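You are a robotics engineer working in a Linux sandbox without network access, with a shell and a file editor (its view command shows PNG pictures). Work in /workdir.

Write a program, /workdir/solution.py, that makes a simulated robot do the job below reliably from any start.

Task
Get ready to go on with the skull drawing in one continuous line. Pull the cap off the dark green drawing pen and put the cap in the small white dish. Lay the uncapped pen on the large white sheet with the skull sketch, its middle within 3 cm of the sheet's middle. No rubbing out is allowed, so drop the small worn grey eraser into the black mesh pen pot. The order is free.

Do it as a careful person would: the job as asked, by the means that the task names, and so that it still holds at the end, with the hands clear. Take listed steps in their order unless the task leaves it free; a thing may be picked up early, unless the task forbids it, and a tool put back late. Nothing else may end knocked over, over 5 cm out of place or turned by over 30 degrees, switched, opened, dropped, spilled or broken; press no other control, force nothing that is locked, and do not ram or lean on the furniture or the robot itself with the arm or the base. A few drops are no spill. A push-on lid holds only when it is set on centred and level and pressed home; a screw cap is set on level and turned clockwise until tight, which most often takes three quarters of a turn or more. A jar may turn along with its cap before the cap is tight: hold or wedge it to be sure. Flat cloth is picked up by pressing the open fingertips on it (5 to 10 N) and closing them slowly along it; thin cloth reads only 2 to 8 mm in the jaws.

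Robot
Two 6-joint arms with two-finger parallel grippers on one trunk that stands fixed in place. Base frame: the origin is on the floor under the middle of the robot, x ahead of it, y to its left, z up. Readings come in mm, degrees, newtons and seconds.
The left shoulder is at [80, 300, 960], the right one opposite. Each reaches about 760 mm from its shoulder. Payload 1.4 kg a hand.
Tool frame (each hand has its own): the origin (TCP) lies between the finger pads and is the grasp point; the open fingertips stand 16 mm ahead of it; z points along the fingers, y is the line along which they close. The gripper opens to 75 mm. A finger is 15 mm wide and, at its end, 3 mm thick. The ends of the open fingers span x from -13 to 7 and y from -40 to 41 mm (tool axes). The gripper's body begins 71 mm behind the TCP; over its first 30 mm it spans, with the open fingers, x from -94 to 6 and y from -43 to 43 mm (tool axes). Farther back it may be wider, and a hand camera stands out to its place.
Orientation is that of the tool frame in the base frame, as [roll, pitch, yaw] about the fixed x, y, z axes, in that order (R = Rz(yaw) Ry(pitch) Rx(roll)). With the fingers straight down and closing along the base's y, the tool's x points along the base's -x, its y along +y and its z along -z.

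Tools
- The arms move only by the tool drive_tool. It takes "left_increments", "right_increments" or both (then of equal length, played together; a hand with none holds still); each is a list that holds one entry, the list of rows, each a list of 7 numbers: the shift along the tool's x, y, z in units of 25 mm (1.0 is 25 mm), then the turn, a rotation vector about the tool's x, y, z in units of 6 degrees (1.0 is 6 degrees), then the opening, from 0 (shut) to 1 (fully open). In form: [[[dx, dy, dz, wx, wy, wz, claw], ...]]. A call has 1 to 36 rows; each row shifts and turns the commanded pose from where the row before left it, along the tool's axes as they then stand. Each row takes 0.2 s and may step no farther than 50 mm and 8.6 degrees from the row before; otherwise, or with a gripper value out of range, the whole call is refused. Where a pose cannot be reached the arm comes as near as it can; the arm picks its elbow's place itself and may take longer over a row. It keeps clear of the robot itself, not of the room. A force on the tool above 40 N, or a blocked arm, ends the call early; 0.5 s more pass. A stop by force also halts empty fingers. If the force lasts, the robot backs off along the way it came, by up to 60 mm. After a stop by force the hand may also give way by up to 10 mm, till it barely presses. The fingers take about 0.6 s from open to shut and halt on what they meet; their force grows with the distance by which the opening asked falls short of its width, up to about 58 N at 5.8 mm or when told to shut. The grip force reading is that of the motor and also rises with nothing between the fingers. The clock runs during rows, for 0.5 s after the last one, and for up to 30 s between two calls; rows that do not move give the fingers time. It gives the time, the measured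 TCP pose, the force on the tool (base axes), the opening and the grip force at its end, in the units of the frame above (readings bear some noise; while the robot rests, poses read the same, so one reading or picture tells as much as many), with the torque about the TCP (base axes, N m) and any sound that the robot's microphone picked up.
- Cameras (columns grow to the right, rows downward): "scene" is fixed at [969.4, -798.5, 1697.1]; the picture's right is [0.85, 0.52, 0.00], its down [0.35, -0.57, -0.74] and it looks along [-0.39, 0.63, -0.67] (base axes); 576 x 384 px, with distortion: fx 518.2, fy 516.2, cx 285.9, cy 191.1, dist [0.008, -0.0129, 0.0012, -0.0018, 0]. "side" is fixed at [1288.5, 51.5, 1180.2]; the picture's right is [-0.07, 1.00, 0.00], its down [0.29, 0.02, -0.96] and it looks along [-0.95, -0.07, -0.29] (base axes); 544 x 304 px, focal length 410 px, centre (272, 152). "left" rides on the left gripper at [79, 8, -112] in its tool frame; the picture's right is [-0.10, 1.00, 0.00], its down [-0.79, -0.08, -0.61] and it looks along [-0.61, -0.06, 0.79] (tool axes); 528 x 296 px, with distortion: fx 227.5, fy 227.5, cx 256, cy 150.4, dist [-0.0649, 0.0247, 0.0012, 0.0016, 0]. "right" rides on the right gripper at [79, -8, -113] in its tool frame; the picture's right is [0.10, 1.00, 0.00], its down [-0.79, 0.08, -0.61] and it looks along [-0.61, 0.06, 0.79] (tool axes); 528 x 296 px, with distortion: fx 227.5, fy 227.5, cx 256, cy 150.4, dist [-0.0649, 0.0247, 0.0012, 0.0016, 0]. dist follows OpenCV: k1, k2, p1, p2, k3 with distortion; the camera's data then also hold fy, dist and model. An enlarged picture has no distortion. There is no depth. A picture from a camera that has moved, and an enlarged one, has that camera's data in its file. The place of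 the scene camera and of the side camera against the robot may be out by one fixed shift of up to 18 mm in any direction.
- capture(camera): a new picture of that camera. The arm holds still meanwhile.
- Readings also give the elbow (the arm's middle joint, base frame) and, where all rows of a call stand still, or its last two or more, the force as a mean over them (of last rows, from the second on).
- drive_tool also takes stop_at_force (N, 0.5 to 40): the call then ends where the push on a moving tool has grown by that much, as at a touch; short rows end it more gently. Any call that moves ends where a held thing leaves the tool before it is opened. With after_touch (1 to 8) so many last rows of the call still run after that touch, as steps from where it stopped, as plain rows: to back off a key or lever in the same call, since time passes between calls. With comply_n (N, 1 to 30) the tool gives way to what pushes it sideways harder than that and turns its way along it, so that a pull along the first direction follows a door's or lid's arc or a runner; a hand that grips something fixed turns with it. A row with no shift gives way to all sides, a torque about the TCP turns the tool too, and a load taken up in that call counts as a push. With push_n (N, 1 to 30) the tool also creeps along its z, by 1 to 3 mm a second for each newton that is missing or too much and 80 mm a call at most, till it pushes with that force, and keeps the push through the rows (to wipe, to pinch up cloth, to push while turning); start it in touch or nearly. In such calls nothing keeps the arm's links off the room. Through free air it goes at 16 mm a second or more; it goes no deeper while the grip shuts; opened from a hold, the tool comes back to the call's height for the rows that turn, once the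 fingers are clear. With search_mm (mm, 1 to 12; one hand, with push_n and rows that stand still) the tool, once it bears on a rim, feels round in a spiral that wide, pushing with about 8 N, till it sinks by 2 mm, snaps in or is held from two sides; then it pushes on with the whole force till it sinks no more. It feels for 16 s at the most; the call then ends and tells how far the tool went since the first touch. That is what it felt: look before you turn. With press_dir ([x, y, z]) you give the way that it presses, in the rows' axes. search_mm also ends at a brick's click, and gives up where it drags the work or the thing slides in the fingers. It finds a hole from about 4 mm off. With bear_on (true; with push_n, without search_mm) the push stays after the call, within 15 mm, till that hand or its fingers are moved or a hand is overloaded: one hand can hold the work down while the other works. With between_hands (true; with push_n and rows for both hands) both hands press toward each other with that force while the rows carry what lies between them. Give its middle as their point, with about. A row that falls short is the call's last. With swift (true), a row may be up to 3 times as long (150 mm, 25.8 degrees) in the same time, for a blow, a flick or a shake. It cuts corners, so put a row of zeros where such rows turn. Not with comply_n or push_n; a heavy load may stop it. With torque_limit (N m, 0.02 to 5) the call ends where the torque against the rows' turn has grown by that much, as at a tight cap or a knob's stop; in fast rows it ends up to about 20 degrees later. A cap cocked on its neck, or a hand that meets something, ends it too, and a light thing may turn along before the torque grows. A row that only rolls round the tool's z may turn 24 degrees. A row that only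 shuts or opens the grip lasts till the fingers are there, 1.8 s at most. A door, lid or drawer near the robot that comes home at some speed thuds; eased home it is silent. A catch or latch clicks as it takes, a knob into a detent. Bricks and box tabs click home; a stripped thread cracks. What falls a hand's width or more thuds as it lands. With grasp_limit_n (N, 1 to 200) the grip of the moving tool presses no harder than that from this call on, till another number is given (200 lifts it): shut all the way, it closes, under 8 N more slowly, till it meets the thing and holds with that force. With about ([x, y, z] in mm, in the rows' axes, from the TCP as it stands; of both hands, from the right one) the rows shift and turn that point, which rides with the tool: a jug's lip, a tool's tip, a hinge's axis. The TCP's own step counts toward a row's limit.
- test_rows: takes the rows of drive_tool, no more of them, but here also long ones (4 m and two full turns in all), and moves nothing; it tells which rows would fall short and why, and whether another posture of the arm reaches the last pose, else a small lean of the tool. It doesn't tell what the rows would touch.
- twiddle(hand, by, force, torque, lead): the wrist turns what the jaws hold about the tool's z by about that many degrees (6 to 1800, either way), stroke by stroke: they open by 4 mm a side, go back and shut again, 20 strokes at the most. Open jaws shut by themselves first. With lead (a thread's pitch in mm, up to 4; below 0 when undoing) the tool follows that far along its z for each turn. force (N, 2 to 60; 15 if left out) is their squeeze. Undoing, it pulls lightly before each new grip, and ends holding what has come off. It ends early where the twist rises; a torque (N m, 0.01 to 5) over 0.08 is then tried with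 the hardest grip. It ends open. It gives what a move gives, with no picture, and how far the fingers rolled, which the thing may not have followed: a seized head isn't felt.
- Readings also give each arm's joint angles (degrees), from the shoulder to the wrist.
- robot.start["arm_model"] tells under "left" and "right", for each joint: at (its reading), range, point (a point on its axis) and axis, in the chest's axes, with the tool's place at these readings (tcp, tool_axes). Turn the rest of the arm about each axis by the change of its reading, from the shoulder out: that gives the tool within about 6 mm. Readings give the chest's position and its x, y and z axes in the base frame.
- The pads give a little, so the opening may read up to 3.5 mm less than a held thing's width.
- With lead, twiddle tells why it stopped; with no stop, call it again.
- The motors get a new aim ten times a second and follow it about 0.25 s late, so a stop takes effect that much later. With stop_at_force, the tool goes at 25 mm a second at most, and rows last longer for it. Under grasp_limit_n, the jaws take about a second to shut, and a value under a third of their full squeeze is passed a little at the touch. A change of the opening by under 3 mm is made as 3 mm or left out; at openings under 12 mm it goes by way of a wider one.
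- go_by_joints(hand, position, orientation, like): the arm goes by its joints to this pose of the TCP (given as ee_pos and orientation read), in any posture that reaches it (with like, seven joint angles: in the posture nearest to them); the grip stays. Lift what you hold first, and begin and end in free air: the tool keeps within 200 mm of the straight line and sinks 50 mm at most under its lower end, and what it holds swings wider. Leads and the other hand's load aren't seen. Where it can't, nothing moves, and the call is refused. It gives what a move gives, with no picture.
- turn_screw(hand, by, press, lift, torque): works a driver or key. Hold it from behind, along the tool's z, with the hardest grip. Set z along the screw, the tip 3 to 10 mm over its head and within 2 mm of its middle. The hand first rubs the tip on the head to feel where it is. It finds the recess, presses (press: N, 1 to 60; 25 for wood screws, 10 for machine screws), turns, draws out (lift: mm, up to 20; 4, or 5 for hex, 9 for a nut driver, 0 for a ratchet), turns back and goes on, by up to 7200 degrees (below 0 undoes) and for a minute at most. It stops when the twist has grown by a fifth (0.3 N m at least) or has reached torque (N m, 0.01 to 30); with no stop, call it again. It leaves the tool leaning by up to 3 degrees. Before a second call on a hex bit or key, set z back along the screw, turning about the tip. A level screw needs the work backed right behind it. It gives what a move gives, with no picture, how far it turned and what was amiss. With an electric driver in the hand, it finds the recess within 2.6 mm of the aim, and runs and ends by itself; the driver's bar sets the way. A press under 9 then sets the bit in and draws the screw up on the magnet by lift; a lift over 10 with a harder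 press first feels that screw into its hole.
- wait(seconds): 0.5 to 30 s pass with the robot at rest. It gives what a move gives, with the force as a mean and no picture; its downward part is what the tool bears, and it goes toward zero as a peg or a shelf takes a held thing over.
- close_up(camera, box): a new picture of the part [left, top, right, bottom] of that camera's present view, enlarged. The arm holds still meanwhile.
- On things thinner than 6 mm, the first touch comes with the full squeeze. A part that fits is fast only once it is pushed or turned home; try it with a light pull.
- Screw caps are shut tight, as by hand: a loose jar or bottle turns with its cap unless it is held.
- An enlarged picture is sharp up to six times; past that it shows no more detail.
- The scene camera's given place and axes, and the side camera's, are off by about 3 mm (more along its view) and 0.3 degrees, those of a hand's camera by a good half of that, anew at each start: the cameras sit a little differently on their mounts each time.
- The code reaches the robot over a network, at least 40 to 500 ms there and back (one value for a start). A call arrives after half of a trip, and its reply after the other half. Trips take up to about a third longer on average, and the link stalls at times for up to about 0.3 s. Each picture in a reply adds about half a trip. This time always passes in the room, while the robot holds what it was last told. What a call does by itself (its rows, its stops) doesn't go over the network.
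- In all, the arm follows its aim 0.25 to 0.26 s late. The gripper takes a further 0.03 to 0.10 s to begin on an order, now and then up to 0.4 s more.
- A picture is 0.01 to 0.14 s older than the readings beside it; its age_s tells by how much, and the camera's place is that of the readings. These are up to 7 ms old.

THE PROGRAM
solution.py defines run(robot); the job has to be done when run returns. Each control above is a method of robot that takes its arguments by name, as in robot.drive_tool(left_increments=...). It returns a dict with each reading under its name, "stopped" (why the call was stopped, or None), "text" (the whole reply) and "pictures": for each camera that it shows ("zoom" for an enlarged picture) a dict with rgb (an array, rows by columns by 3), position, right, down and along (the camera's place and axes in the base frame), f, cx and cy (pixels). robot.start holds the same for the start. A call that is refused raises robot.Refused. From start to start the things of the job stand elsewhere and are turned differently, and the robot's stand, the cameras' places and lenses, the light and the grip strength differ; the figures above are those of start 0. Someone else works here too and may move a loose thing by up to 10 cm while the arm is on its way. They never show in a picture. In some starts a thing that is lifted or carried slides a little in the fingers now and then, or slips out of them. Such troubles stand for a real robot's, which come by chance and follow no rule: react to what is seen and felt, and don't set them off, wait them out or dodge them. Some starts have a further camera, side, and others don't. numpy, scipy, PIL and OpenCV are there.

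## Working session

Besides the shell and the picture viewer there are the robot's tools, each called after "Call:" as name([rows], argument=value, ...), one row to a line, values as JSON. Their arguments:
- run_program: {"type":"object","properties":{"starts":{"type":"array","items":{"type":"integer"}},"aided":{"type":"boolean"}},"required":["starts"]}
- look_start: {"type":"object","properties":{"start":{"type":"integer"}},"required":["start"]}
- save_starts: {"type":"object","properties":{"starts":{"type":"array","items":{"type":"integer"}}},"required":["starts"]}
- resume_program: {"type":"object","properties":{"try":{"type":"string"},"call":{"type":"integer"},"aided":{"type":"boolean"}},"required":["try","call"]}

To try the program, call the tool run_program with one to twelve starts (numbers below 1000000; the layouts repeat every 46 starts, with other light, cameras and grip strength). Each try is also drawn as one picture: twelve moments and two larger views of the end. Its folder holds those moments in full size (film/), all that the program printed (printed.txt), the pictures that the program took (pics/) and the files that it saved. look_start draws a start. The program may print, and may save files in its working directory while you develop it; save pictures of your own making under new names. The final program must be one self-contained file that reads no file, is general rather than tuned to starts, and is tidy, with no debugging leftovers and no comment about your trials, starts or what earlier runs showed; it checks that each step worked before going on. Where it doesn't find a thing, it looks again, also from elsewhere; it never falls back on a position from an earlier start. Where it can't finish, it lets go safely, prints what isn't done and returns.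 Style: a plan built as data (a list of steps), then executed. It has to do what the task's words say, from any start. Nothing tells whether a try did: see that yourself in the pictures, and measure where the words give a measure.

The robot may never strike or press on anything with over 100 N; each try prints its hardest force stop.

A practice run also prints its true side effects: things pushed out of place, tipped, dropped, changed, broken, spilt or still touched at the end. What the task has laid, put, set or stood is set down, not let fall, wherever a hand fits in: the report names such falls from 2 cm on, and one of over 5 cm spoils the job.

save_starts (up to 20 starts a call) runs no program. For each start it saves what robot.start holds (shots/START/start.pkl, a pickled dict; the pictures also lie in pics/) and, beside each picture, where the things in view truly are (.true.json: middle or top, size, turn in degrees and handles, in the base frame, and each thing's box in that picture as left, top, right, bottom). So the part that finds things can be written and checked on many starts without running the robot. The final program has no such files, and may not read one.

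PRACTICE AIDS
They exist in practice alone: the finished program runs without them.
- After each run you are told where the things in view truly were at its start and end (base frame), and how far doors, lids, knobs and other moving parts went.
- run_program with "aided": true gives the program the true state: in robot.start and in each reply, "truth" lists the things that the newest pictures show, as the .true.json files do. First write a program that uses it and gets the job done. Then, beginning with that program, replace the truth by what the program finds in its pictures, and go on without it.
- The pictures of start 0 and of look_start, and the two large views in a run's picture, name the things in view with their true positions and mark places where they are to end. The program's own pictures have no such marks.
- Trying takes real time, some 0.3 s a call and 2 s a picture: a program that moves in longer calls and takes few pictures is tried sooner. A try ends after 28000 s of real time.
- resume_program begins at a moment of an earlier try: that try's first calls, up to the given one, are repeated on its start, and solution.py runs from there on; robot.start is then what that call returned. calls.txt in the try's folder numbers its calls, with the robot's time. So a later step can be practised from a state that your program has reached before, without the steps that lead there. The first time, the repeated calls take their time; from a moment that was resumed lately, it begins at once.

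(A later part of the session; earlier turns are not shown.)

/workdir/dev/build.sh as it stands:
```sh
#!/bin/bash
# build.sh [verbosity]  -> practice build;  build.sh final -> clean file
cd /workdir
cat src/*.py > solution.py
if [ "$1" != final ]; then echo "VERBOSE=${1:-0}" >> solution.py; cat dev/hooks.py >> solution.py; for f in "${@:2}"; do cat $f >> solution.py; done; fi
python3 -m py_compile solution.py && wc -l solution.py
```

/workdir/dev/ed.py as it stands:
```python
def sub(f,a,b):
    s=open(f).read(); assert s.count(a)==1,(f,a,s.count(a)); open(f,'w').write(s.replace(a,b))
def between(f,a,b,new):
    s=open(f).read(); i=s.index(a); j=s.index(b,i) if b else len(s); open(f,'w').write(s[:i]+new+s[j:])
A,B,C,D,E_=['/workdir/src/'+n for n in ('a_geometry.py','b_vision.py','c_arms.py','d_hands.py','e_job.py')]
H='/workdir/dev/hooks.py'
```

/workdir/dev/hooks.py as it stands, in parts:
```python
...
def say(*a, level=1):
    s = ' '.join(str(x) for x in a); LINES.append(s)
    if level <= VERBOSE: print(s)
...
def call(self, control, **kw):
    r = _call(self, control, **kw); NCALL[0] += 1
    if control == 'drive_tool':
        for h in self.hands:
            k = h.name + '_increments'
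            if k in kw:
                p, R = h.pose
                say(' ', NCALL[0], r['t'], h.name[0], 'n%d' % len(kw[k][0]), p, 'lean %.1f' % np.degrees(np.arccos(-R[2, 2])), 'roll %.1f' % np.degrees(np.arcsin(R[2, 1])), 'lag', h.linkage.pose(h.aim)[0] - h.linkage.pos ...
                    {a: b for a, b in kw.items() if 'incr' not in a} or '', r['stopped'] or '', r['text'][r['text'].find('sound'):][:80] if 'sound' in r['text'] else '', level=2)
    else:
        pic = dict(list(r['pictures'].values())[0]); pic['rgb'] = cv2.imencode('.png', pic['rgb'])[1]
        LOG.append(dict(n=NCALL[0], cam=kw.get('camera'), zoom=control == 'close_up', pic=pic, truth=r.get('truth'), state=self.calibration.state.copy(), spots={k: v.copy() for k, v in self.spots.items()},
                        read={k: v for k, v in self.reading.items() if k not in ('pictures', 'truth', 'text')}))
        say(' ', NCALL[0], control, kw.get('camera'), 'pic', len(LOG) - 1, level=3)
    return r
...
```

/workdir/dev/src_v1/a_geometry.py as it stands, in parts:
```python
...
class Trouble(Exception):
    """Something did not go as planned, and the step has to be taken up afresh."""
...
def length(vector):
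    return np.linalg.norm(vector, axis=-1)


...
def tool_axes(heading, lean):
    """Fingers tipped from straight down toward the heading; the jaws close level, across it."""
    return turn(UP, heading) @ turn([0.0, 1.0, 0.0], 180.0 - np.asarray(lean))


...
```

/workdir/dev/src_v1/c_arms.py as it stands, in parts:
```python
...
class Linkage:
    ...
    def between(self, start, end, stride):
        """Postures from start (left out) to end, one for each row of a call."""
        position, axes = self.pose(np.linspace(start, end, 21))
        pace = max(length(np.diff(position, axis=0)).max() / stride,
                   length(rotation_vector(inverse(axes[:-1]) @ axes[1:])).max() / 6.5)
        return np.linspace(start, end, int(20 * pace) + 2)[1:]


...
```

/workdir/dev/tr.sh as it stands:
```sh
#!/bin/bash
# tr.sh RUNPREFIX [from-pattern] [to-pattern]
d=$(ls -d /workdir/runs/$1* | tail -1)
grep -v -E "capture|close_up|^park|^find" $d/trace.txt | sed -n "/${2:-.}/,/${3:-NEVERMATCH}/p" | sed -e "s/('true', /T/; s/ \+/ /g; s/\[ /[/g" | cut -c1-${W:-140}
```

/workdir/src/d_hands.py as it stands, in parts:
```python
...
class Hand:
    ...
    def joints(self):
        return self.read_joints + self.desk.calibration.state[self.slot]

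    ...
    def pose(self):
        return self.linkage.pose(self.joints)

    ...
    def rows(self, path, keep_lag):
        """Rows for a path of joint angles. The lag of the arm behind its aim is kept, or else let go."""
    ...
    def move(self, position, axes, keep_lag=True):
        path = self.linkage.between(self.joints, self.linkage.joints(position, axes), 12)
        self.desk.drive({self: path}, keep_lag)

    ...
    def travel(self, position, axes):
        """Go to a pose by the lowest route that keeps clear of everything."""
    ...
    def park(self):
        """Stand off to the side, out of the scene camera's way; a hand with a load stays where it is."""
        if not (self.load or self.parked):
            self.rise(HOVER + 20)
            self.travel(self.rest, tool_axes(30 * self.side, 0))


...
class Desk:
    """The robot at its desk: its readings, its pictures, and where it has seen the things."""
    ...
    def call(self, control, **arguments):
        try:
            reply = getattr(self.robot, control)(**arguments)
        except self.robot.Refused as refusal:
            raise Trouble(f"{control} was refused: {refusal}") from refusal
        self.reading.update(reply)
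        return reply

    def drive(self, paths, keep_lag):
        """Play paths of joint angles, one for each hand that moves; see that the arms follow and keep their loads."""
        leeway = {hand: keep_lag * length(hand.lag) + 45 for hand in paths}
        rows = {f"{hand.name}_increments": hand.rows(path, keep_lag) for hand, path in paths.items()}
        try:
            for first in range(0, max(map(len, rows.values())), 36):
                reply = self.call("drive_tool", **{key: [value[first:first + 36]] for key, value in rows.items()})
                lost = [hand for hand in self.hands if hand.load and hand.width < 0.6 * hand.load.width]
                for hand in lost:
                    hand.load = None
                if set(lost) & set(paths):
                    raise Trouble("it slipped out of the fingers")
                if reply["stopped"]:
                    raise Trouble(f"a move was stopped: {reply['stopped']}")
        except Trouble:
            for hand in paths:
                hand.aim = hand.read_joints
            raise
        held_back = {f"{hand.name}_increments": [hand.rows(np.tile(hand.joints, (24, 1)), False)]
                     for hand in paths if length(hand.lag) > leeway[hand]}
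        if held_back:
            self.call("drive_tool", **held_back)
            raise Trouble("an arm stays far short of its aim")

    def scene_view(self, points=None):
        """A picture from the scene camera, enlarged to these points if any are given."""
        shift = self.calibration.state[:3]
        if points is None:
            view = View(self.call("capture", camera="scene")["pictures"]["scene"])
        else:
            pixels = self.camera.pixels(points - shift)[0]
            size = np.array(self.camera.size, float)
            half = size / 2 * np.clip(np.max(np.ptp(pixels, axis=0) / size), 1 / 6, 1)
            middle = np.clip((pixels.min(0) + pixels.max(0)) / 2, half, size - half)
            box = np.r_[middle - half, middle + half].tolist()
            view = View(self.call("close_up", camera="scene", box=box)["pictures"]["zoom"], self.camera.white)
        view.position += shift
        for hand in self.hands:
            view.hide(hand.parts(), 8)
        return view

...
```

```bash
cd /workdir; for d in $(grep -l "pull_apart it slipped" runs/02[1-7]*/printed.txt runs/037*/printed.txt | xargs -n1 dirname); do echo $d; grep -v -E "capture|close_up" $d/trace.txt | grep -B4 "pull_apart it slipped" | sed -e 's/ \+/ /g; s/lean.*lag/lag/' | cut -c1-170; done; W=130 dev/tr.sh 037_start67 "STEP pull" "stay put" | grep -v -E "see (dish|pot|sheet|eraser)|^ cal" | sed -e 's/ roll.* w / w /'; grep -l "stay put" runs/02*/printed.txt
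```

```text
runs/021_start101
 82 83.2 l n3 [472.3 132.8 828.7] lag [12. 39.8 1.5] F [-3.8, -8.0, -2.0] w 10.3 53.7 
 82 83.2 r n3 [445.9 29.2 832.4] lag [-11.1 -37.7 -23. ] F [3.1, 8.4, -2.1] w 12.7 54.2 
 83 85.2 l n3 [485.7 184.3 829.3] lag [ 1.4 -0.8 6. ] F [-0.2, 0.6, 0.0] w 10.3 54.1 stopped in row 3 (right hand): the held thing left the tool; the commanded pose is no
 83 85.2 r n3 [429.1 -16.1 813.4] lag [-0.4 -3.8 -1.5] F [-0.2, -0.2, 0.5] w 0.0 38.8 stopped in row 3 (right hand): the held thing left the tool; the commanded pose is n
!! call 83 pull_apart it slipped out of the fingers
runs/024_start95
 77 93.0 l n3 [410. 106.8 812.9] lag [ 6. 18.3 0.4] F [-3.6, -4.8, -1.8] w 10.7 44.3 
 77 93.0 r n3 [385.5 10.2 817. ] lag [ -5.1 -18.5 -7.5] F [2.5, 6.4, -2.4] w 13.5 46.4 
 78 94.8 l n3 [414.8 134.2 811.3] lag [4.1 1.7 6.8] F [0.9, -0.5, -0.4] w 0.0 43.3 stopped in row 3 (left hand): the held thing left the tool; the commanded pose is now t
 78 94.8 r n3 [373.2 -17.4 803.6] lag [ 3.4 -1.7 6. ] F [-0.4, -0.1, -1.0] w 13.5 45.4 stopped in row 3 (left hand): the held thing left the tool; the commanded pose is n
!! call 78 pull_apart it slipped out of the fingers
runs/025_start200
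 80 111.4 l n3 [433.8 93.8 821.4] lag [ 5.7 41.8 -8.6] F [-3.6, -9.6, -0.3] w 10.8 41.3 
 80 111.4 r n3 [406.1 -15.8 824.2] lag [-12.2 -33.4 -13.7] F [5.0, 13.3, -4.6] w 14.0 47.5 
 81 113.2 l n3 [441.2 145. 811.6] lag [1. 2.2 2.1] F [0.0, -0.1, -0.2] w 10.5 41.3 stopped in row 3 (right hand): the held thing left the tool; the commanded pose is now 
 81 113.2 r n3 [391.1 -55.9 806.8] lag [-1.4 -3.9 2.7] F [-0.3, -0.3, -0.4] w 0.0 0.0 stopped in row 3 (right hand): the held thing left the tool; the commanded pose is n
!! call 81 pull_apart it slipped out of the fingers
runs/037_start56
 142 169.7 l n3 [418.8 271. 815. ] lag [-1.1 0.5 0.3] F [-0.1, -0.3, -0.8] w 10.2 54.8 
 142 169.7 r n3 [416.7 11.9 807.2] lag [-2.4 -0.3 3. ] F [6.0, 3.3, -0.3] w 14.8 54.7 
 143 171.8 l n8 [418.2 265.1 810.5] lag [ 3.6 -1.1 -2.6] F [0.6, -0.9, -0.2] w 10.2 55.1 stopped in row 5 (right hand): the held thing left the tool; the commanded pose i
 143 171.8 r n8 [422.8 42.3 814.3] lag [-1.1 27.3 -5.5] F [0.8, 0.4, -0.1] w 0.0 40.5 stopped in row 5 (right hand): the held thing left the tool; the commanded pose is n
!! call 143 pull_apart it slipped out of the fingers
== STEP pull the cap off the pen
 see capped pen pic 9 [372.4 51.4 -138.1] 0.75/1.00 T[376.0, 48.0, 756.0])
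 see capped pen pic 10 [372.1 51.9 -138.4] 0.72/1.00 T[376.0, 48.0, 756.0])
fetch capped pen
 see capped pen pic 11 [372.4 51.4 -138.3] 0.75/1.00 T[376.0, 48.0, 756.0])
 see capped pen pic 12 [372.1 51.9 -138.4] 0.72/1.00 T[376.0, 48.0, 756.0])
take right capped pen
 16 11.8 r n1 [298.7 -478.9 948.8] lean 1.4 w 38.1 0.0 
 17 16.5 r n20 [350. 29.4 890.8] lean 7.9 w 38.1 0.1 
 see capped pen pic 13 [351.9 25.9 41.8] 0.78/0.83 T[376.0, 48.0, 756.0])
 20 18.5 r n1 [340.2 16.5 880.8] lean 7.1 w 38.1 0.0 
 see capped pen pic 15 [356.6 29.5 41.8] 0.72/1.00 T[376.0, 48.0, 756.0])
 23 21.8 r n7 [359.7 32.7 818.6] lean 9.4 w 38.1 0.1 
 see capped pen pic 17 [343.1 17.3 41.8] 0.77/0.74 T[376.0, 48.0, 756.0])
 25 23.9 r n3 [336. 8. 884.1] lean 8.0 w 38.1 0.0 
 see capped pen pic 18 [356.2 29.2 42.3] 0.72/1.00 T[376.0, 48.0, 756.0])
 28 26.1 r n1 [347.1 18.9 889.8] lean 8.5 w 38.1 0.1 
 see capped pen pic 20 [344.2 18.3 42.3] 0.75/0.86 T[376.0, 48.0, 756.0])
 31 28.4 r n1 [334.6 7.4 879.9] lean 6.9 w 38.1 0.1 
 see capped pen pic 22 [356.3 29.3 42.3] 0.73/1.00 T[376.0, 48.0, 756.0])
 34 30.6 r n1 [348. 20.5 890.7] lean 8.9 w 38.1 0.0 
 see capped pen pic 24 [343. 17. 42.3] 0.77/0.78 T[376.0, 48.0, 756.0])
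 37 32.7 r n1 [333.7 6.4 879.7] lean 6.8 w 38.1 0.2 
 see capped pen pic 26 [356.4 29.1 42.3] 0.74/1.00 T[376.0, 48.0, 756.0])
 40 34.9 r n1 [347. 20.3 890.1] lean 8.7 w 38.1 0.1 
 see capped pen pic 28 [343.6 17.8 42.2] 0.76/0.85 T[376.0, 48.0, 756.0])
!! call 42 take the capped pen doesn't stay put
== STEP pull the cap off the pen
 see capped pen pic 30 [377.7 48.5 -138. ] 0.73/1.00 T[376.0, 48.0, 756.0])
 see capped pen pic 31 [377.1 48.7 -138.1] 0.71/1.00 T[376.0, 48.0, 756.0])
fetch capped pen
 see capped pen pic 32 [376.9 47.7 -138.2] 0.74/1.00 T[376.0, 48.0, 756.0])
 see capped pen pic 33 [377.1 48.7 -137.8] 0.71/1.00 T[376.0, 48.0, 756.0])
take right capped pen
 48 43.0 r n1 [302. -481. 947.7] lean 0.3 w 38.1 0.1 
 49 47.7 r n20 [356.5 30.2 891.3] lean 8.3 w 38.1 0.0 
 see capped pen pic 34 [343.1 17.8 41.6] 0.78/0.76 T[376.0, 48.0, 756.0])
 52 49.8 r n1 [334.2 10. 883. ] lean 7.1 w 38.1 0.1 
 see capped pen pic 36 [355.4 28.8 41.6] 0.73/1.00 T[376.0, 48.0, 756.0])
 55 52.0 r n1 [345.8 22.1 892.4] lean 8.9 w 38.1 0.1 
 see capped pen pic 38 [342.4 16.3 42.7] 0.76/0.77 T[376.0, 48.0, 756.0])
 58 54.1 r n1 [333.3 7.6 881.7] lean 6.9 w 38.1 0.0 
 see capped pen pic 40 [355.1 28.1 42.7] 0.73/1.00 T[376.0, 48.0, 756.0])
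 61 56.3 r n1 [345.2 20.4 890.8] lean 8.7 w 38.1 0.1 
 see capped pen pic 42 [344.8 19. 42.5] 0.75/0.87 T[376.0, 48.0, 756.0])
 64 59.8 r n8 [345. 20. 808.1] lean 8.3 w 38.1 0.0 
 see capped pen pic 44 [357. 30.1 42.5] 0.72/1.00 T[376.0, 48.0, 756.0])
 66 62.1 r n3 [346.5 21.3 880.8] lean 7.1 w 38.1 0.1 
 see capped pen pic 45 [351.9 25.4 42.4] 0.72/0.93 T[376.0, 48.0, 756.0])
 69 65.5 r n7 [354. 29.5 819.4] lean 9.6 w 38.1 0.1 
 see capped pen pic 47 [350.5 24. 42.2] 0.74/0.86 T[376.0, 48.0, 756.0])
 71 68.0 r n4 [348.4 21.4 780.6] lean 8.1 w 38.1 0.1 
 see capped pen pic 48 [356.2 29.8 41.3] 0.71/1.00 T[376.0, 48.0, 756.0])
 73 69.8 r n1 [353. 26.7 777.9] lean 7.7 w 38.1 0.0 
 74 70.8 r n2 [354.1 26.9 767.1] lean 7.2 w 38.1 0.0 
 75 71.7 r n1 [354. 26.9 767. ] lean 7.2 w 38.1 0.2 
 76 72.7 r n1 [354.8 27.8 766.9] lean 7.5 w 11.9 49.9 {'grasp_limit_n': 50} 
 77 74.1 r n4 [352. 24.9 801.4] lean 6.6 w 11.9 49.8 
set_aside right right
 78 78.8 r n19 [379.4 84.4 815.1] lean 7.3 w 11.9 50.1 
 80 80.8 r n3 [378.7 79.1 779.6] lean 8.4 w 11.9 49.8 
 81 81.9 r n2 [381.2 81.9 768.2] lean 8.1 w 11.9 50.0 
 82 82.7 r n1 [381.4 81.9 767.1] lean 8.1 w 11.9 50.5 
 83 84.0 r n2 [381.7 81.6 768. ] lean 8.1 w 11.9 50.4 
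 84 85.8 r n4 [382. 81.3 767.8] lean 8.1 w 24.3 0.0 
 85 87.3 r n4 [381. 79.5 806.9] lean 8.3 w 24.3 0.1 
 86 92.1 r n21 [301.7 -482.5 946. ] lean 0.3 w 24.3 0.0 
 see capped pen pic 50 [398.7 53.6 120.1] 0.76/1.00 T[396.0, 52.0, 758.0])
 see capped pen pic 51 [397.7 55. 120.4] 0.86/1.00 T[396.0, 52.0, 758.0])
take right capped pen
 89 94.0 r n1 [301.1 -481.9 945.7] lean 0.3 w 38.3 0.1 
 90 99.6 r n25 [456.5 -42.8 889.9] lean 41.5 w 38.3 0.0 
 see capped pen pic 52 [377.8 88.7 300.6] 0.76/1.00 T[396.0, 52.0, 758.0])
 93 101.8 r n1 [444.7 -20.5 885.6] lean 41.6 w 38.3 0.1 
 see capped pen pic 54 [375.1 93.2 -59.4] 0.75/1.00 T[396.0, 52.0, 758.0])
 96 105.5 r n9 [414.4 29.9 812.8] lean 42.2 w 38.3 0.1 
 see capped pen pic 56 [371. 99.7 -59.5] 0.75/1.00 T[396.0, 52.0, 758.0])
 98 107.6 r n3 [405.8 37.4 780.5] lean 42.1 w 38.3 0.0 
 see capped pen pic 57 [377.3 89.7 -59.9] 0.73/1.00 T[396.0, 52.0, 758.0])
 100 109.4 r n2 [408.7 28.8 779.3] lean 42.0 w 38.3 0.1 
 101 110.2 r n1 [412.4 24.6 779.4] lean 42.2 w 38.3 0.1 
 102 111.2 r n2 [411.8 24. 767.3] lean 42.1 w 38.3 0.1 
 103 112.1 r n1 [411.5 24.4 767.2] lean 42.1 w 38.3 0.5 
 104 113.3 r n1 [413.8 25.8 767.4] lean 42.4 w 10.5 49.9 {'grasp_limit_n': 50}
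!! cap grip reads 10.5
 105 114.8 r n4 [410.6 23.4 799.8] lean 42.4 w 10.5 49.7 
!! call 105 pull the cap off the pen the jaws hold the barrel, not the cap
let_go
set_aside right
 106 116.2 r n3 [397.1 28.6 801. ] lean 42.1 w 10.3 49.8 
 108 117.9 r n2 [402.9 33.4 793.1] lean 42.7 w 10.3 50.2 
 109 119.0 r n2 [397.6 29.4 777.8] lean 41.6 w 10.5 50.5 
 110 120.0 r n2 [398.8 30.9 767.1] lean 42.2 w 10.5 50.1 
 111 120.8 r n1 [400.4 32.3 767.2] lean 42.5 w 10.3 49.5 
 112 121.7 r n1 [400.8 32.6 767.6] lean 42.6 w 10.3 49.9 
 113 123.2 r n4 [398.8 31.8 767.4] lean 42.3 w 21.9 0.2 
 114 124.6 r n4 [397.1 29.4 806.9] lean 42.1 w 21.9 0.0 
 115 129.7 r n22 [303. -479.4 946.7] lean 0.3 w 21.9 0.1 
== check pull the cap off the pen False
== STEP pull the cap off the pen
 see capped pen pic 59 [389.5 64.2 101. ] 0.75/1.00 T[387.0, 61.0, 756.0])
 see capped pen pic 60 [389.1 64.4 100.8] 0.86/1.00 T[387.0, 61.0, 756.0])
fetch capped pen
 see capped pen pic 61 [389.5 64.2 100.9] 0.75/1.00 T[387.0, 61.0, 756.0])
 see capped pen pic 62 [389.2 64.3 100.7] 0.86/1.00 T[387.0, 61.0, 756.0])
take left capped pen
 120 132.5 l n1 [301.4 478. 947.7] lean 3.9 w 38.1 0.1 
 121 136.6 l n17 [387.3 79.8 890.1] lean 8.1 w 38.1 0.1 
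 see capped pen pic 63 [386.4 67.2 100.7] 0.76/0.87 T[387.0, 61.0, 756.0])
 124 140.1 l n8 [388. 66.8 806.9] lean 8.1 w 38.1 0.0 
 see capped pen pic 65 [386.1 67.1 100.7] 0.71/0.74 T[387.0, 61.0, 756.0])
 126 142.2 l n3 [387. 67.7 783.6] lean 8.1 w 38.1 0.1 
 see capped pen pic 66 [385.4 70.3 100.7] 0.75/0.74 T[387.0, 61.0, 756.0])
 128 143.8 l n1 [383.3 71.6 778. ] lean 7.9 w 38.1 0.2 
 129 144.9 l n2 [384.5 71.8 768.6] lean 8.4 w 38.1 0.1 
 130 145.7 l n1 [384.5 71. 763.6] lean 8.4 w 38.1 0.0 
 131 146.6 l n1 [384.6 71.3 762.4] lean 8.5 w 37.8 0.0 
 132 147.6 l n1 [384.2 70.8 762.4] lean 8.2 w 10.5 50.0 {'grasp_limit_n': 50} 
 133 149.0 l n4 [381. 73.2 802.1] lean 7.6 w 10.3 50.1 
set_aside left right
 134 154.4 l n23 [380.2 95.9 812.3] lean 8.2 w 10.3 49.8 
 136 156.5 l n3 [378.5 99.2 780.7] lean 7.7 w 10.3 50.0 
 137 157.5 l n2 [380.1 99.4 764.1] lean 8.1 w 10.3 49.7 
 138 158.3 l n1 [379.6 99.8 762.1] lean 8.1 w 10.3 49.6 
 139 159.2 l n1 [379.8 100. 761.6] lean 8.1 w 10.3 50.4 
 140 160.0 l n1 [379.5 99.2 762.7] lean 8.1 w 10.3 49.6 
 141 161.5 l n4 [378.1 101.2 762.3] lean 8.1 w 21.9 0.0 
 142 163.2 l n5 [372.9 103.5 809. ] lean 7.9 w 21.9 0.1 
 143 166.5 l n13 [299.3 480.4 945.1] lean 0.9 w 21.9 0.0 
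 see capped pen pic 68 [381.1 108.2 -135. ] 0.73/1.00 T[382.0, 105.0, 756.0])
 see capped pen pic 69 [380.9 107.9 -135. ] 0.71/1.00 T[382.0, 105.0, 756.0])
take right capped pen
 146 168.3 r n1 [302. -477.6 946.2] lean 0.3 w 37.8 0.1 
 147 172.5 r n18 [288.7 16. 883.4] lean 41.3 w 37.8 0.1 
 see capped pen pic 70 [383.9 109.4 -134. ] 0.86/1.00 T[382.0, 105.0, 756.0])
 150 176.2 r n9 [333.3 57.4 808.7] lean 42.1 w 37.8 0.1 
 see capped pen pic 72 [382.8 108.9 -134.2] 0.84/1.00 T[382.0, 105.0, 756.0])
 152 178.1 r n3 [335.9 61.4 784.6] lean 42.9 w 37.8 0.1 
 see capped pen pic 73 [382.8 108.8 -134.2] 0.70/1.00 T[382.0, 105.0, 756.0])
 154 179.7 r n1 [331. 53.6 777.6] lean 42.0 w 37.8 0.1 
 155 180.7 r n2 [330.8 54.1 767.9] lean 42.1 w 37.8 0.0 
 156 181.6 r n1 [331.1 53.9 767.7] lean 42.1 w 37.8 0.0 
 157 182.6 r n1 [331.8 56.4 767.3] lean 42.7 w 14.0 50.0 {'grasp_limit_n': 50} 
!! cap grip reads 14.0
 158 184.0 r n4 [329.7 52.7 801.2] lean 41.7 w 14.0 50.0 
set_aside right left
 159 185.8 r n5 [361.2 29.9 807.6] lean 42.4 w 14.0 49.6 
 161 187.8 r n3 [359.8 29.1 780. ] lean 41.3 w 14.0 50.7 
 162 188.9 r n2 [364.1 33.4 768.4] lean 42.7 w 14.0 49.8 
 163 189.8 r n1 [365.8 35.1 767.4] lean 43.4 w 14.3 49.8 
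take left capped pen
 164 190.9 l n1 [300.9 481.7 946.5] lean 0.6 w 37.8 0.1 
 165 195.9 l n22 [394.2 151.6 858.4] lean 36.6 w 37.8 0.0 
 see capped pen pic 75 [391.7 106.6 -105.4] 0.85/0.68 T[391.0, 103.0, 759.0])
 168 198.8 l n5 [399.1 128.4 808.6] lean 37.2 w 37.8 0.1 
 see capped pen pic 77 [391.5 100.7 -104.8] 0.86/0.80 T[392.0, 102.0, 759.0])
 170 200.7 l n3 [399. 125. 782.2] lean 37.3 w 37.8 0.1 
 see capped pen pic 78 [390.8 98.7 -105.4] 0.89/0.77 T[393.0, 102.0, 759.0])
 172 202.2 l n1 [393.4 122.5 779.2] lean 36.9 w 37.8 0.1 
 173 203.2 l n2 [394.4 123.2 766.8] lean 36.9 w 37.8 0.1 
 174 204.1 l n1 [395.4 123.6 762.2] lean 37.0 w 37.8 0.1 
 175 204.9 l n1 [394.6 122.6 761.4] lean 37.1 w 37.8 0.1 
 176 206.1 l n1 [396.9 121.9 761.5] lean 37.1 w 10.8 50.0 {'grasp_limit_n': 50} 
pull_apart right left
 177 207.8 l n5 [393.5 121.9 795.7] lean 37.6 w 10.8 49.9 
 177 207.8 r n5 [369.6 33.1 801.2] lean 43.5 w 13.8 49.5 
 178 209.0 l n3 [395.5 122.2 803.9] lean 38.3 w 10.8 49.7 
 178 209.0 r n3 [369.3 30.2 809.9] lean 44.9 w 13.8 50.3 
 179 210.3 l n3 [396.9 121.1 808.4] lean 39.5 w 10.8 50.1 
 179 210.3 r n3 [369.4 26.8 816.5] lean 45.9 w 13.8 49.4 
 180 211.6 l n3 [396.8 121.9 812.4] lean 39.8 w 10.8 49.7 
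 180 211.6 r n3 [369.7 25.5 821.3] lean 46.4 w 13.8 50.2 
 181 212.8 l n3 [397.9 122.6 819. ] lean 39.9 w 10.8 49.7 
 181 212.8 r n3 [371.1 24.5 827.3] lean 46.3 w 13.8 49.8 
 182 214.0 l n3 [399.5 122.9 823.4] lean 39.7 w 10.5 50.4 
 182 214.0 r n3 [371.8 23. 831. ] lean 45.7 w 13.8 50.2 
 183 215.3 l n3 [400. 122.9 828.4] lean 39.7 w 10.5 49.4 
 183 215.3 r n3 [372.2 21.5 836.3] lean 46.1 w 13.8 50.5 
 184 216.5 l n3 [399.6 122.8 833. ] lean 39.9 w 10.5 50.0 
 184 216.5 r n3 [371.4 19.7 841.6] lean 46.2 w 13.8 49.7 
 185 217.8 l n3 [400.5 122.4 837.7] lean 39.8 w 10.5 50.0 
 185 217.8 r n3 [371.5 18.4 846.5] lean 46.0 w 13.8 50.1 
 186 219.0 l n3 [423.2 220.1 818.6] lean 17.8 w 10.5 49.7 
 186 219.0 r n3 [329.3 -59.9 806.4] lean 28.1 w 13.8 50.0 
 187 221.2 l n8 [413.4 189.6 805.1] lean 36.6 w 10.5 50.0 
 187 221.2 r n8 [365.6 11.5 811.8] lean 43.3 w 13.8 49.9 
== check pull the cap off the pen True
== check lay the pen on the middle of the sheet False
== STEP lay the pen on the middle of the sheet
deliver left sheet
 188 224.3 l n11 [591.3 268. 802.2] lean 37.3 w 10.5 49.5 
 190 225.7 l n2 [593.6 268.7 786.8] lean 37.4 w 10.5 49.9 
 191 226.7 l n2 [591.1 269.6 763.3] lean 36.9 w 10.5 50.0 
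 192 227.5 l n1 [592. 269.7 760. ] lean 37.0 w 10.5 50.4 
 193 228.4 l n1 [594.3 269.2 759.7] lean 37.3 w 10.5 49.7 
 195 229.5 l n1 [594.1 269.7 760.9] lean 37.3 w 10.5 49.7 
 196 231.1 l n4 [591.1 269.6 760.7] lean 36.9 w 22.7 0.1 
 197 233.0 l n6 [586.6 267.8 812. ] lean 36.3 w 22.7 0.1 
 198 236.9 l n15 [300.4 478. 946.9] lean 0.4 w 22.7 0.0 
 see pen pic 81 [603.4 244.5 301.3] 0.81/1.00 T[603.0, 240.0, 756.0])
 see pen pic 82 [602.7 244.9 301.3] 0.93/1.00 T[603.0, 240.0, 756.0])
== check lay the pen on the middle of the sheet True
== check put the cap in the dish False
== STEP put the cap in the dish
deliver right dish
 201 241.1 r n14 [293.7 132.5 821.9] lean 42.4 w 11.9 50.4 
 see pen pic 84 [603. 244.3 301.3] 0.80/1.00 T[603.0, 240.0, 756.0])
 204 243.1 r n2 [290.7 127.7 803.9] lean 41.9 w 11.9 50.3 
 207 245.1 r n2 [290.4 128.3 791.4] lean 42.0 w 11.9 49.7 
 208 246.1 r n2 [290.9 130.9 781.6] lean 43.1 w 11.9 50.0 
 210 247.2 r n1 [291. 130.9 782. ] lean 43.1 w 11.9 50.0 
 211 248.7 r n4 [288. 126.1 778.7] lean 41.8 w 23.5 0.1 
 212 250.3 r n5 [286.2 122.1 822.8] lean 41.0 w 23.5 0.0 
 213 255.9 r n25 [299.1 -478.6 943.4] lean 1.0 w 23.5 0.0 
== check put the cap in the dish True
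== check take the hands clear True
== check find the things on the desk True
== check pull the cap off the pen True
 see pen pic 90 [603.2 243.9 301.3] 0.80/1.00 T[603.0, 240.0, 756.0])
 see pen pic 91 [602.8 244.6 301.3] 0.93/1.00 T[603.0, 240.0, 756.0])
== check lay the pen on the middle of the sheet True
== check put the cap in the dish True
== check take the hands clear True
runs/025_start143/printed.txt
```

```bash
cd /workdir; cat > dev/short.py <<'E'

def _run(robot):
    desk = Desk(robot); left, right = desk.hands
    left.park()
    right.travel(np.array([360., 0, 860]), tool_axes(60, 37))
    left.travel(np.array([420., 220, 960]), tool_axes(-60, 10))
    for goal in ([330., 10, 930], [340., -40, 900]):
        try: left.move(np.array(goal), tool_axes(-60, 10), False); print('went', left.pose[0], left.lag)
        except Trouble as t: print(t, left.pose[0], left.lag); break
    left.move(np.array([420., 220, 1000]), tool_axes(-60, 10), False); print('back', left.pose[0], left.lag)
    left.park(); right.park(); print(left.pose[0], left.lag, right.pose[0], right.lag)
E
dev/build.sh 0 dev/short.py
```

```text
1628 solution.py
```

Call:
run_program(starts=[0], aided=true)

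```text
start 0: the program ran to its end; ended at 22 s after 7 calls; force stops 0; side effects: none; picture: runs/038_start0/film.png
truly, at the start (base frame, mm): drawing pen middle [411.0, 12.0, 756.0], turned 133.0 degrees; mixing dish middle [247.0, 267.0, 765.0], turned -172.0 degrees; drawing sheet middle [639.0, 209.0, 750.0], its own corners [[390.0, 250.0, 750.0], [679.0, -42.0, 758.0], [890.0, 169.0, 754.0], [593.0, 465.0, 754.0]], 100% lying open; worn eraser middle [601.0, -166.0, 754.0], turned -173.0 degrees; pen pot middle [707.0, -190.0, 799.0], turned -112.0 degrees; blank sheet middle [441.0, 527.0, 750.0], its own corners [[262.0, 500.0, 750.0], [407.0, 349.0, 753.0], [620.0, 555.0, 757.0], [475.0, 706.0, 750.0]], 100% lying open; brown wrapping paper middle [297.0, 514.0, 752.0], its own corners [[133.0, 507.0, 750.0], [330.0, 389.0, 752.0], [475.0, 516.0, 753.0], [217.0, 689.0, 756.0]], 100% lying open; buff packing paper middle [318.0, 542.0, 752.0], its own corners [[117.0, 575.0, 756.0], [341.0, 357.0, 760.0], [509.0, 515.0, 761.0], [286.0, 745.0, 756.0]], 100% lying open; pen cap middle [367.0, -27.0, 756.0], turned 133.0 degrees; white pastel pencil middle [640.0, 547.0, 754.0], turned -52.0 degrees; model skull middle [782.0, 496.0, 826.0], turned -5.0 degrees
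truly, at the end (base frame, mm): drawing pen middle [411.0, 12.0, 756.0], turned 133.0 degrees; mixing dish middle [247.0, 267.0, 765.0], turned -172.0 degrees; drawing sheet middle [639.0, 209.0, 750.0], its own corners [[390.0, 250.0, 750.0], [679.0, -42.0, 758.0], [890.0, 169.0, 754.0], [593.0, 465.0, 754.0]], 100% lying open; worn eraser middle [601.0, -166.0, 754.0], turned -173.0 degrees; pen pot middle [707.0, -190.0, 799.0], turned -112.0 degrees; pen cap middle [367.0, -27.0, 756.0], turned 133.0 degrees; blank sheet middle [441.0, 527.0, 750.0], its own corners [[262.0, 500.0, 750.0], [407.0, 349.0, 753.0], [620.0, 555.0, 757.0], [475.0, 706.0, 750.0]], 100% lying open; brown wrapping paper middle [297.0, 514.0, 752.0], its own corners [[133.0, 507.0, 750.0], [330.0, 389.0, 752.0], [475.0, 516.0, 753.0], [217.0, 689.0, 756.0]], 100% lying open; buff packing paper middle [318.0, 542.0, 752.0], its own corners [[117.0, 575.0, 756.0], [341.0, 357.0, 760.0], [509.0, 515.0, 761.0], [286.0, 745.0, 756.0]], 100% lying open; white pastel pencil middle [640.0, 547.0, 754.0], turned -52.0 degrees; ink bottle cap middle [844.0, 305.0, 803.0], turned -25.0 degrees; model skull middle [782.0, 496.0, 826.0], turned -5.0 degrees; ink bottle middle [844.0, 305.0, 778.0], turned -25.0 degrees; graphite pencil middle [805.0, -5.0, 754.0], turned 43.0 degrees
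truly, parts that move: turntable plate turns from 0 (shut) to 360 (open) degrees: -0 at the start, -0 to -0 on the way, -0 at the end
an arm stays far short of its aim [429.6 173.5 959.2] [-50.2 -80.8 -14.7]
Traceback (most recent call last):
  File "solution.py", line 1613, in run
    try: _run(robot)
         ~~~~^^^^^^^
  File "solution.py", line 1627, in _run
    left.move(np.array([420., 220, 1000]), tool_axes(-60, 10), False); print('back', left.pose[0], left.lag)
    ~~~~~~~~~^^^^^^^^^^^^^^^^^^^^^^^^^^^^^^^^^^^^^^^^^^^^^^^^^^^^^^^^
  File "solution.py", line 851, in move
    self.desk.drive({self: path}, keep_lag)
    ~~~~~~~~~~~~~~~^^^^^^^^^^^^^^^^^^^^^^^^
  File "solution.py", line 988, in drive
    raise Trouble("an arm stays far short of its aim")
<run_path>.Trouble: an arm stays far short of its aim

calls 7 pics 0 cpu 0
```

```bash
cd /workdir; cat runs/038_start0/trace.txt | cut -c1-140; cat > dev/short.py <<'E'

def _run(robot):
    desk = Desk(robot); left, right = desk.hands
    left.park()
    right.travel(np.array([360., 0, 860]), tool_axes(60, 37))
    left.travel(np.array([420., 220, 960]), tool_axes(-60, 10))
    path = left.linkage.between(left.joints, left.linkage.joints(np.array([330., 10, 930]), tool_axes(-60, 10)), 12)
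    r = desk.call('drive_tool', left_increments=[left.rows(path, False)])
    print({k: v for k, v in r.items() if k not in ('pictures', 'truth', 'text') and 'right' not in k and 'chest' not in k}); print(r['text'][:700]); print(left.pose[0], left.lag)
    R = left.pose[1]
    for k in range(3):
        r = desk.call('drive_tool', left_increments=[[[*(R.T @ [0, 20, 0] / 25), 0, 0, 0, 1.0]]])
        print(left.pose[0], r['text'][:100].replace('\n', ' '))
E
dev/build.sh 0 dev/short.py
```

```text
park
  1 2.2 l n7 [300.3 479.8 949.1] lean 0.3 roll 0.2 lag [-0.3  0.2  0.9] F [2.3, 1.4, -0.8] w 74.9 0.1   
  2 5.3 r n11 [362.5  -1.2 857.1] lean 36.1 roll 0.2 lag [-2.5  1.2  2.9] F [4.2, 2.7, 0.3] w 74.9 0.2   
  3 8.9 l n14 [419.4 220.4 962. ] lean 10.0 roll 0.2 lag [ 0.6 -0.4 -2. ] F [-6.2, 1.2, -2.6] w 74.9 0.0   
  4 12.3 l n21 [379.4  92.7 944.5] lean 9.7 roll -0.1 lag [-49.4 -82.7 -14.5] F [-4.0, 2.9, -1.0] w 74.9 0.0   
  5 17.9 l n24 [429.6 173.5 959.2] lean 9.2 roll 0.5 lag [-50.2 -80.8 -14.7] F [-2.7, 0.0, -0.8] w 74.9 0.1   
  6 19.9 l n6 [ 468.1  279.8 1009. ] lean 9.6 roll 0.5 lag [-48.1 -59.8  -9. ] F [-6.3, -0.3, -3.5] w 74.9 0.0   
  7 21.5 l n24 [ 472.5  286.2 1008.3] lean 9.7 roll 0.8 lag [-4.4 -6.4  0.7] F [-6.1, -1.4, -2.8] w 74.9 0.0   
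1630 solution.py
```

Call:
run_program(starts=[0], aided=true)

```text
start 0: the program ran to its end; ended at 15 s after 7 calls; force stops 0; side effects: none; picture: runs/039_start0/film.png
truly, at the start (base frame, mm): drawing pen middle [411.0, 12.0, 756.0], turned 133.0 degrees; mixing dish middle [247.0, 267.0, 765.0], turned -172.0 degrees; drawing sheet middle [639.0, 209.0, 750.0], its own corners [[390.0, 250.0, 750.0], [679.0, -42.0, 758.0], [890.0, 169.0, 754.0], [593.0, 465.0, 754.0]], 100% lying open; worn eraser middle [601.0, -166.0, 754.0], turned -173.0 degrees; pen pot middle [707.0, -190.0, 799.0], turned -112.0 degrees; blank sheet middle [441.0, 527.0, 750.0], its own corners [[262.0, 500.0, 750.0], [407.0, 349.0, 753.0], [620.0, 555.0, 757.0], [475.0, 706.0, 750.0]], 100% lying open; brown wrapping paper middle [297.0, 514.0, 752.0], its own corners [[133.0, 507.0, 750.0], [330.0, 389.0, 752.0], [475.0, 516.0, 753.0], [217.0, 689.0, 756.0]], 100% lying open; buff packing paper middle [318.0, 542.0, 752.0], its own corners [[117.0, 575.0, 756.0], [341.0, 357.0, 760.0], [509.0, 515.0, 761.0], [286.0, 745.0, 756.0]], 100% lying open; pen cap middle [367.0, -27.0, 756.0], turned 133.0 degrees; white pastel pencil middle [640.0, 547.0, 754.0], turned -52.0 degrees; model skull middle [782.0, 496.0, 826.0], turned -5.0 degrees
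truly, at the end (base frame, mm): drawing pen middle [411.0, 12.0, 756.0], turned 133.0 degrees; mixing dish middle [247.0, 267.0, 765.0], turned -172.0 degrees; drawing sheet middle [639.0, 209.0, 750.0], its own corners [[390.0, 250.0, 750.0], [679.0, -42.0, 758.0], [890.0, 169.0, 754.0], [593.0, 465.0, 754.0]], 100% lying open; worn eraser middle [601.0, -166.0, 754.0], turned -173.0 degrees; pen pot middle [707.0, -190.0, 799.0], turned -112.0 degrees; pen cap middle [367.0, -27.0, 756.0], turned 133.0 degrees; brown wrapping paper middle [297.0, 514.0, 752.0], its own corners [[133.0, 507.0, 750.0], [330.0, 389.0, 752.0], [475.0, 516.0, 753.0], [217.0, 689.0, 756.0]], 100% lying open; blank sheet middle [441.0, 527.0, 750.0], its own corners [[262.0, 500.0, 750.0], [407.0, 349.0, 753.0], [620.0, 555.0, 757.0], [475.0, 706.0, 750.0]], 100% lying open; buff packing paper middle [318.0, 542.0, 752.0], its own corners [[117.0, 575.0, 756.0], [341.0, 357.0, 760.0], [509.0, 515.0, 761.0], [286.0, 745.0, 756.0]], 100% lying open; graphite pencil middle [805.0, -5.0, 754.0], turned 43.0 degrees
truly, parts that move: turntable plate turns from 0 (shut) to 360 (open) degrees: -0 at the start, -0 to -0 on the way, -0 at the end
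{'stopped': None, 't': 12.3, 'left_ee_pos': [379.5, 93.1, 943.5], 'left_orientation': [-179.9, 9.8, 119.9], 'left_ft_force': [-6.9, 5.6, -2.2], 'left_ft_torque': [-0.07, 0.0, -0.06], 'left_gripper_width': 74.9, 'left_gripper_force': 0.0, 'left_joint angles': [33.9, 24.9, 0.0, 81.5, 64.9, 85.5, -25.9], 'left_elbow': [169.1, 227.0, 1199.9], 'left hand out of reach, approached as far as the arm can': 'row 13 (row 13: the arm would meet the other arm; short by 5.0 mm and 0.0 degrees)', "left joints allow a turn about the tool's z of": [0.0, -140.0]}
t: 12.3
left_ee_pos: [379.5, 93.1, 943.5]
left_orientation: [-179.9, 9.8, 119.9]
left_ft_force: [-6.9, 5.6, -2.2]
left_ft_torque: [-0.07, 0.0, -0.06]
left_gripper_width: 74.9
left_gripper_force: 0.0
left_joint angles: [33.9, 24.9, 0.0, 81.5, 64.9, 85.5, -25.9]
left_elbow: [169.1, 227.0, 1199.9]
left hand out of reach, approached as far as the arm can: row 13 (row 13: the arm would meet the other arm; short by 5.0 mm and 0.0 degrees)
right_ee_pos: [362.0, -1.7, 857.0]
right_orientation: [179.5, 36.1, -120.8]
right_ft_force: [2.1, 2.0, -1.2]
right_ft_torque: [-0.05, 0.02, -0.05]
right_gripper_width: 74.9
right_gripper_force: 0.1
right_joint angles: [42.0, 19.3, 0.0, 115.8, 10.1, 79.4, -14.1]
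r
[379.5  93.1 943.5] [-49.5 -83.1 -13.5]
[381.6 109.4 938.2] t: 13.3 left_ee_pos: [381.6, 109.4, 938.2] left_orientation: [-179.8, 8.8, 120.3] left_ft_force: [5.
[381.4 130.4 940.5] t: 14.3 left_ee_pos: [381.4, 130.4, 940.5] left_orientation: [179.9, 8.8, 120.3] left_ft_force: [4.6
[380.5 150.9 940.7] t: 15.2 left_ee_pos: [380.5, 150.9, 940.7] left_orientation: [179.9, 8.7, 120.3] left_ft_force: [5.0
calls 7 pics 0 cpu 0
```

```bash
cd /workdir; python3 - <<'E'
import sys; sys.path.insert(0,'dev')
from ed import *
between(D,'        held_back = {','\n    def scene_view','')
sub(D,'length(hand.lag) + 45 for','length(hand.lag) + 25 for')
sub(D,'''                    raise Trouble(f"a move was stopped: {reply['stopped']}")
''','''                    raise Trouble(f"a move was stopped: {reply['stopped']}")
                if any("out of reach" in key for key in reply) and any(length(h.lag) > leeway[h] for h in paths):
                    raise Trouble("an arm stays short of its aim")
''')
sub(H,'''    if control == 'drive_tool':
''','''    if control == 'drive_tool':
        for k in r:
            if 'out of reach' in k: say('!! call', NCALL[0], 'short:', k[:5], r[k], level=0)
''')
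E
sed -n '/def drive/,/def scene_view/p' src/d_hands.py; awk 'length>120' src/*.py
cat > dev/short.py <<'E'

def _run(robot):
    desk = Desk(robot); left, right = desk.hands
    left.park()
    right.travel(np.array([360., 0, 860]), tool_axes(60, 37))
    left.travel(np.array([420., 220, 960]), tool_axes(-60, 10))
    try: left.move(np.array([330., 10, 930]), tool_axes(-60, 10), False); print('went', left.pose[0], left.lag)
    except Trouble as t: print(t, left.pose[0], left.lag)
    left.park(); right.park(); print(left.pose[0], left.lag, right.pose[0], right.lag)
E
dev/build.sh 0 dev/short.py
```

```text
    def drive(self, paths, keep_lag):
        """Play paths of joint angles, one for each hand that moves; see that the arms follow and keep their loads."""
        leeway = {hand: keep_lag * length(hand.lag) + 25 for hand in paths}
        rows = {f"{hand.name}_increments": hand.rows(path, keep_lag) for hand, path in paths.items()}
        try:
            for first in range(0, max(map(len, rows.values())), 36):
                reply = self.call("drive_tool", **{key: [value[first:first + 36]] for key, value in rows.items()})
                lost = [hand for hand in self.hands if hand.load and hand.width < 0.6 * hand.load.width]
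                for hand in lost:
                    hand.load = None
                if set(lost) & set(paths):
                    raise Trouble("it slipped out of the fingers")
                if reply["stopped"]:
                    raise Trouble(f"a move was stopped: {reply['stopped']}")
                if any("out of reach" in key for key in reply) and any(length(h.lag) > leeway[h] for h in paths):
                    raise Trouble("an arm stays short of its aim")
        except Trouble:
            for hand in paths:
                hand.aim = hand.read_joints
            raise

    def scene_view(self, points=None):
1625 solution.py
```

Call:
run_program(starts=[0], aided=true)

```text
start 0: the program ran to its end; ended at 20 s after 6 calls; force stops 0; side effects: none; picture: runs/040_start0/film.png
truly, at the start (base frame, mm): drawing pen middle [411.0, 12.0, 756.0], turned 133.0 degrees; mixing dish middle [247.0, 267.0, 765.0], turned -172.0 degrees; drawing sheet middle [639.0, 209.0, 750.0], its own corners [[390.0, 250.0, 750.0], [679.0, -42.0, 758.0], [890.0, 169.0, 754.0], [593.0, 465.0, 754.0]], 100% lying open; worn eraser middle [601.0, -166.0, 754.0], turned -173.0 degrees; pen pot middle [707.0, -190.0, 799.0], turned -112.0 degrees; blank sheet middle [441.0, 527.0, 750.0], its own corners [[262.0, 500.0, 750.0], [407.0, 349.0, 753.0], [620.0, 555.0, 757.0], [475.0, 706.0, 750.0]], 100% lying open; brown wrapping paper middle [297.0, 514.0, 752.0], its own corners [[133.0, 507.0, 750.0], [330.0, 389.0, 752.0], [475.0, 516.0, 753.0], [217.0, 689.0, 756.0]], 100% lying open; buff packing paper middle [318.0, 542.0, 752.0], its own corners [[117.0, 575.0, 756.0], [341.0, 357.0, 760.0], [509.0, 515.0, 761.0], [286.0, 745.0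, 756.0]], 100% lying open; pen cap middle [367.0, -27.0, 756.0], turned 133.0 degrees; white pastel pencil middle [640.0, 547.0, 754.0], turned -52.0 degrees; model skull middle [782.0, 496.0, 826.0], turned -5.0 degrees
truly, at the end (base frame, mm): drawing pen middle [411.0, 12.0, 756.0], turned 133.0 degrees; mixing dish middle [247.0, 267.0, 765.0], turned -172.0 degrees; drawing sheet middle [639.0, 209.0, 750.0], its own corners [[390.0, 250.0, 750.0], [679.0, -42.0, 758.0], [890.0, 169.0, 754.0], [593.0, 465.0, 754.0]], 100% lying open; worn eraser middle [601.0, -166.0, 754.0], turned -173.0 degrees; pen pot middle [707.0, -190.0, 799.0], turned -112.0 degrees; brown wrapping paper middle [297.0, 514.0, 752.0], its own corners [[133.0, 507.0, 750.0], [330.0, 389.0, 752.0], [475.0, 516.0, 753.0], [217.0, 689.0, 756.0]], 100% lying open; buff packing paper middle [318.0, 542.0, 752.0], its own corners [[117.0, 575.0, 756.0], [341.0, 357.0, 760.0], [509.0, 515.0, 761.0], [286.0, 745.0, 756.0]], 100% lying open; blank sheet middle [441.0, 527.0, 750.0], its own corners [[262.0, 500.0, 750.0], [407.0, 349.0, 753.0], [620.0, 555.0, 757.0], [475.0, 706.0, 750.0]], 100% lying open; white pastel pencil middle [640.0, 547.0, 754.0], turned -52.0 degrees; turntable plate middle [594.0, 764.0, 788.0], turned to -0.0 degrees (shut 0.0, open 360.0)
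truly, parts that move: turntable plate turns from 0 (shut) to 360 (open) degrees: -0 at the start, -0 to -0 on the way, -0 at the end
!! call 4 short: left  row 13 (row 13: the arm would meet the other arm; short by 5.0 mm and 0.0 degrees)
an arm stays short of its aim [378.6  93.1 943.4] [0. 0. 0.]
[301.2 478.3 947.9] [-1.2  1.7  2.1] [ 299.7 -476.7  943.2] [ 0.3 -3.3  6.8]
calls 6 pics 0 cpu 0
```

```bash
cd /workdir; dev/build.sh 0
```

```text
1616 solution.py
```

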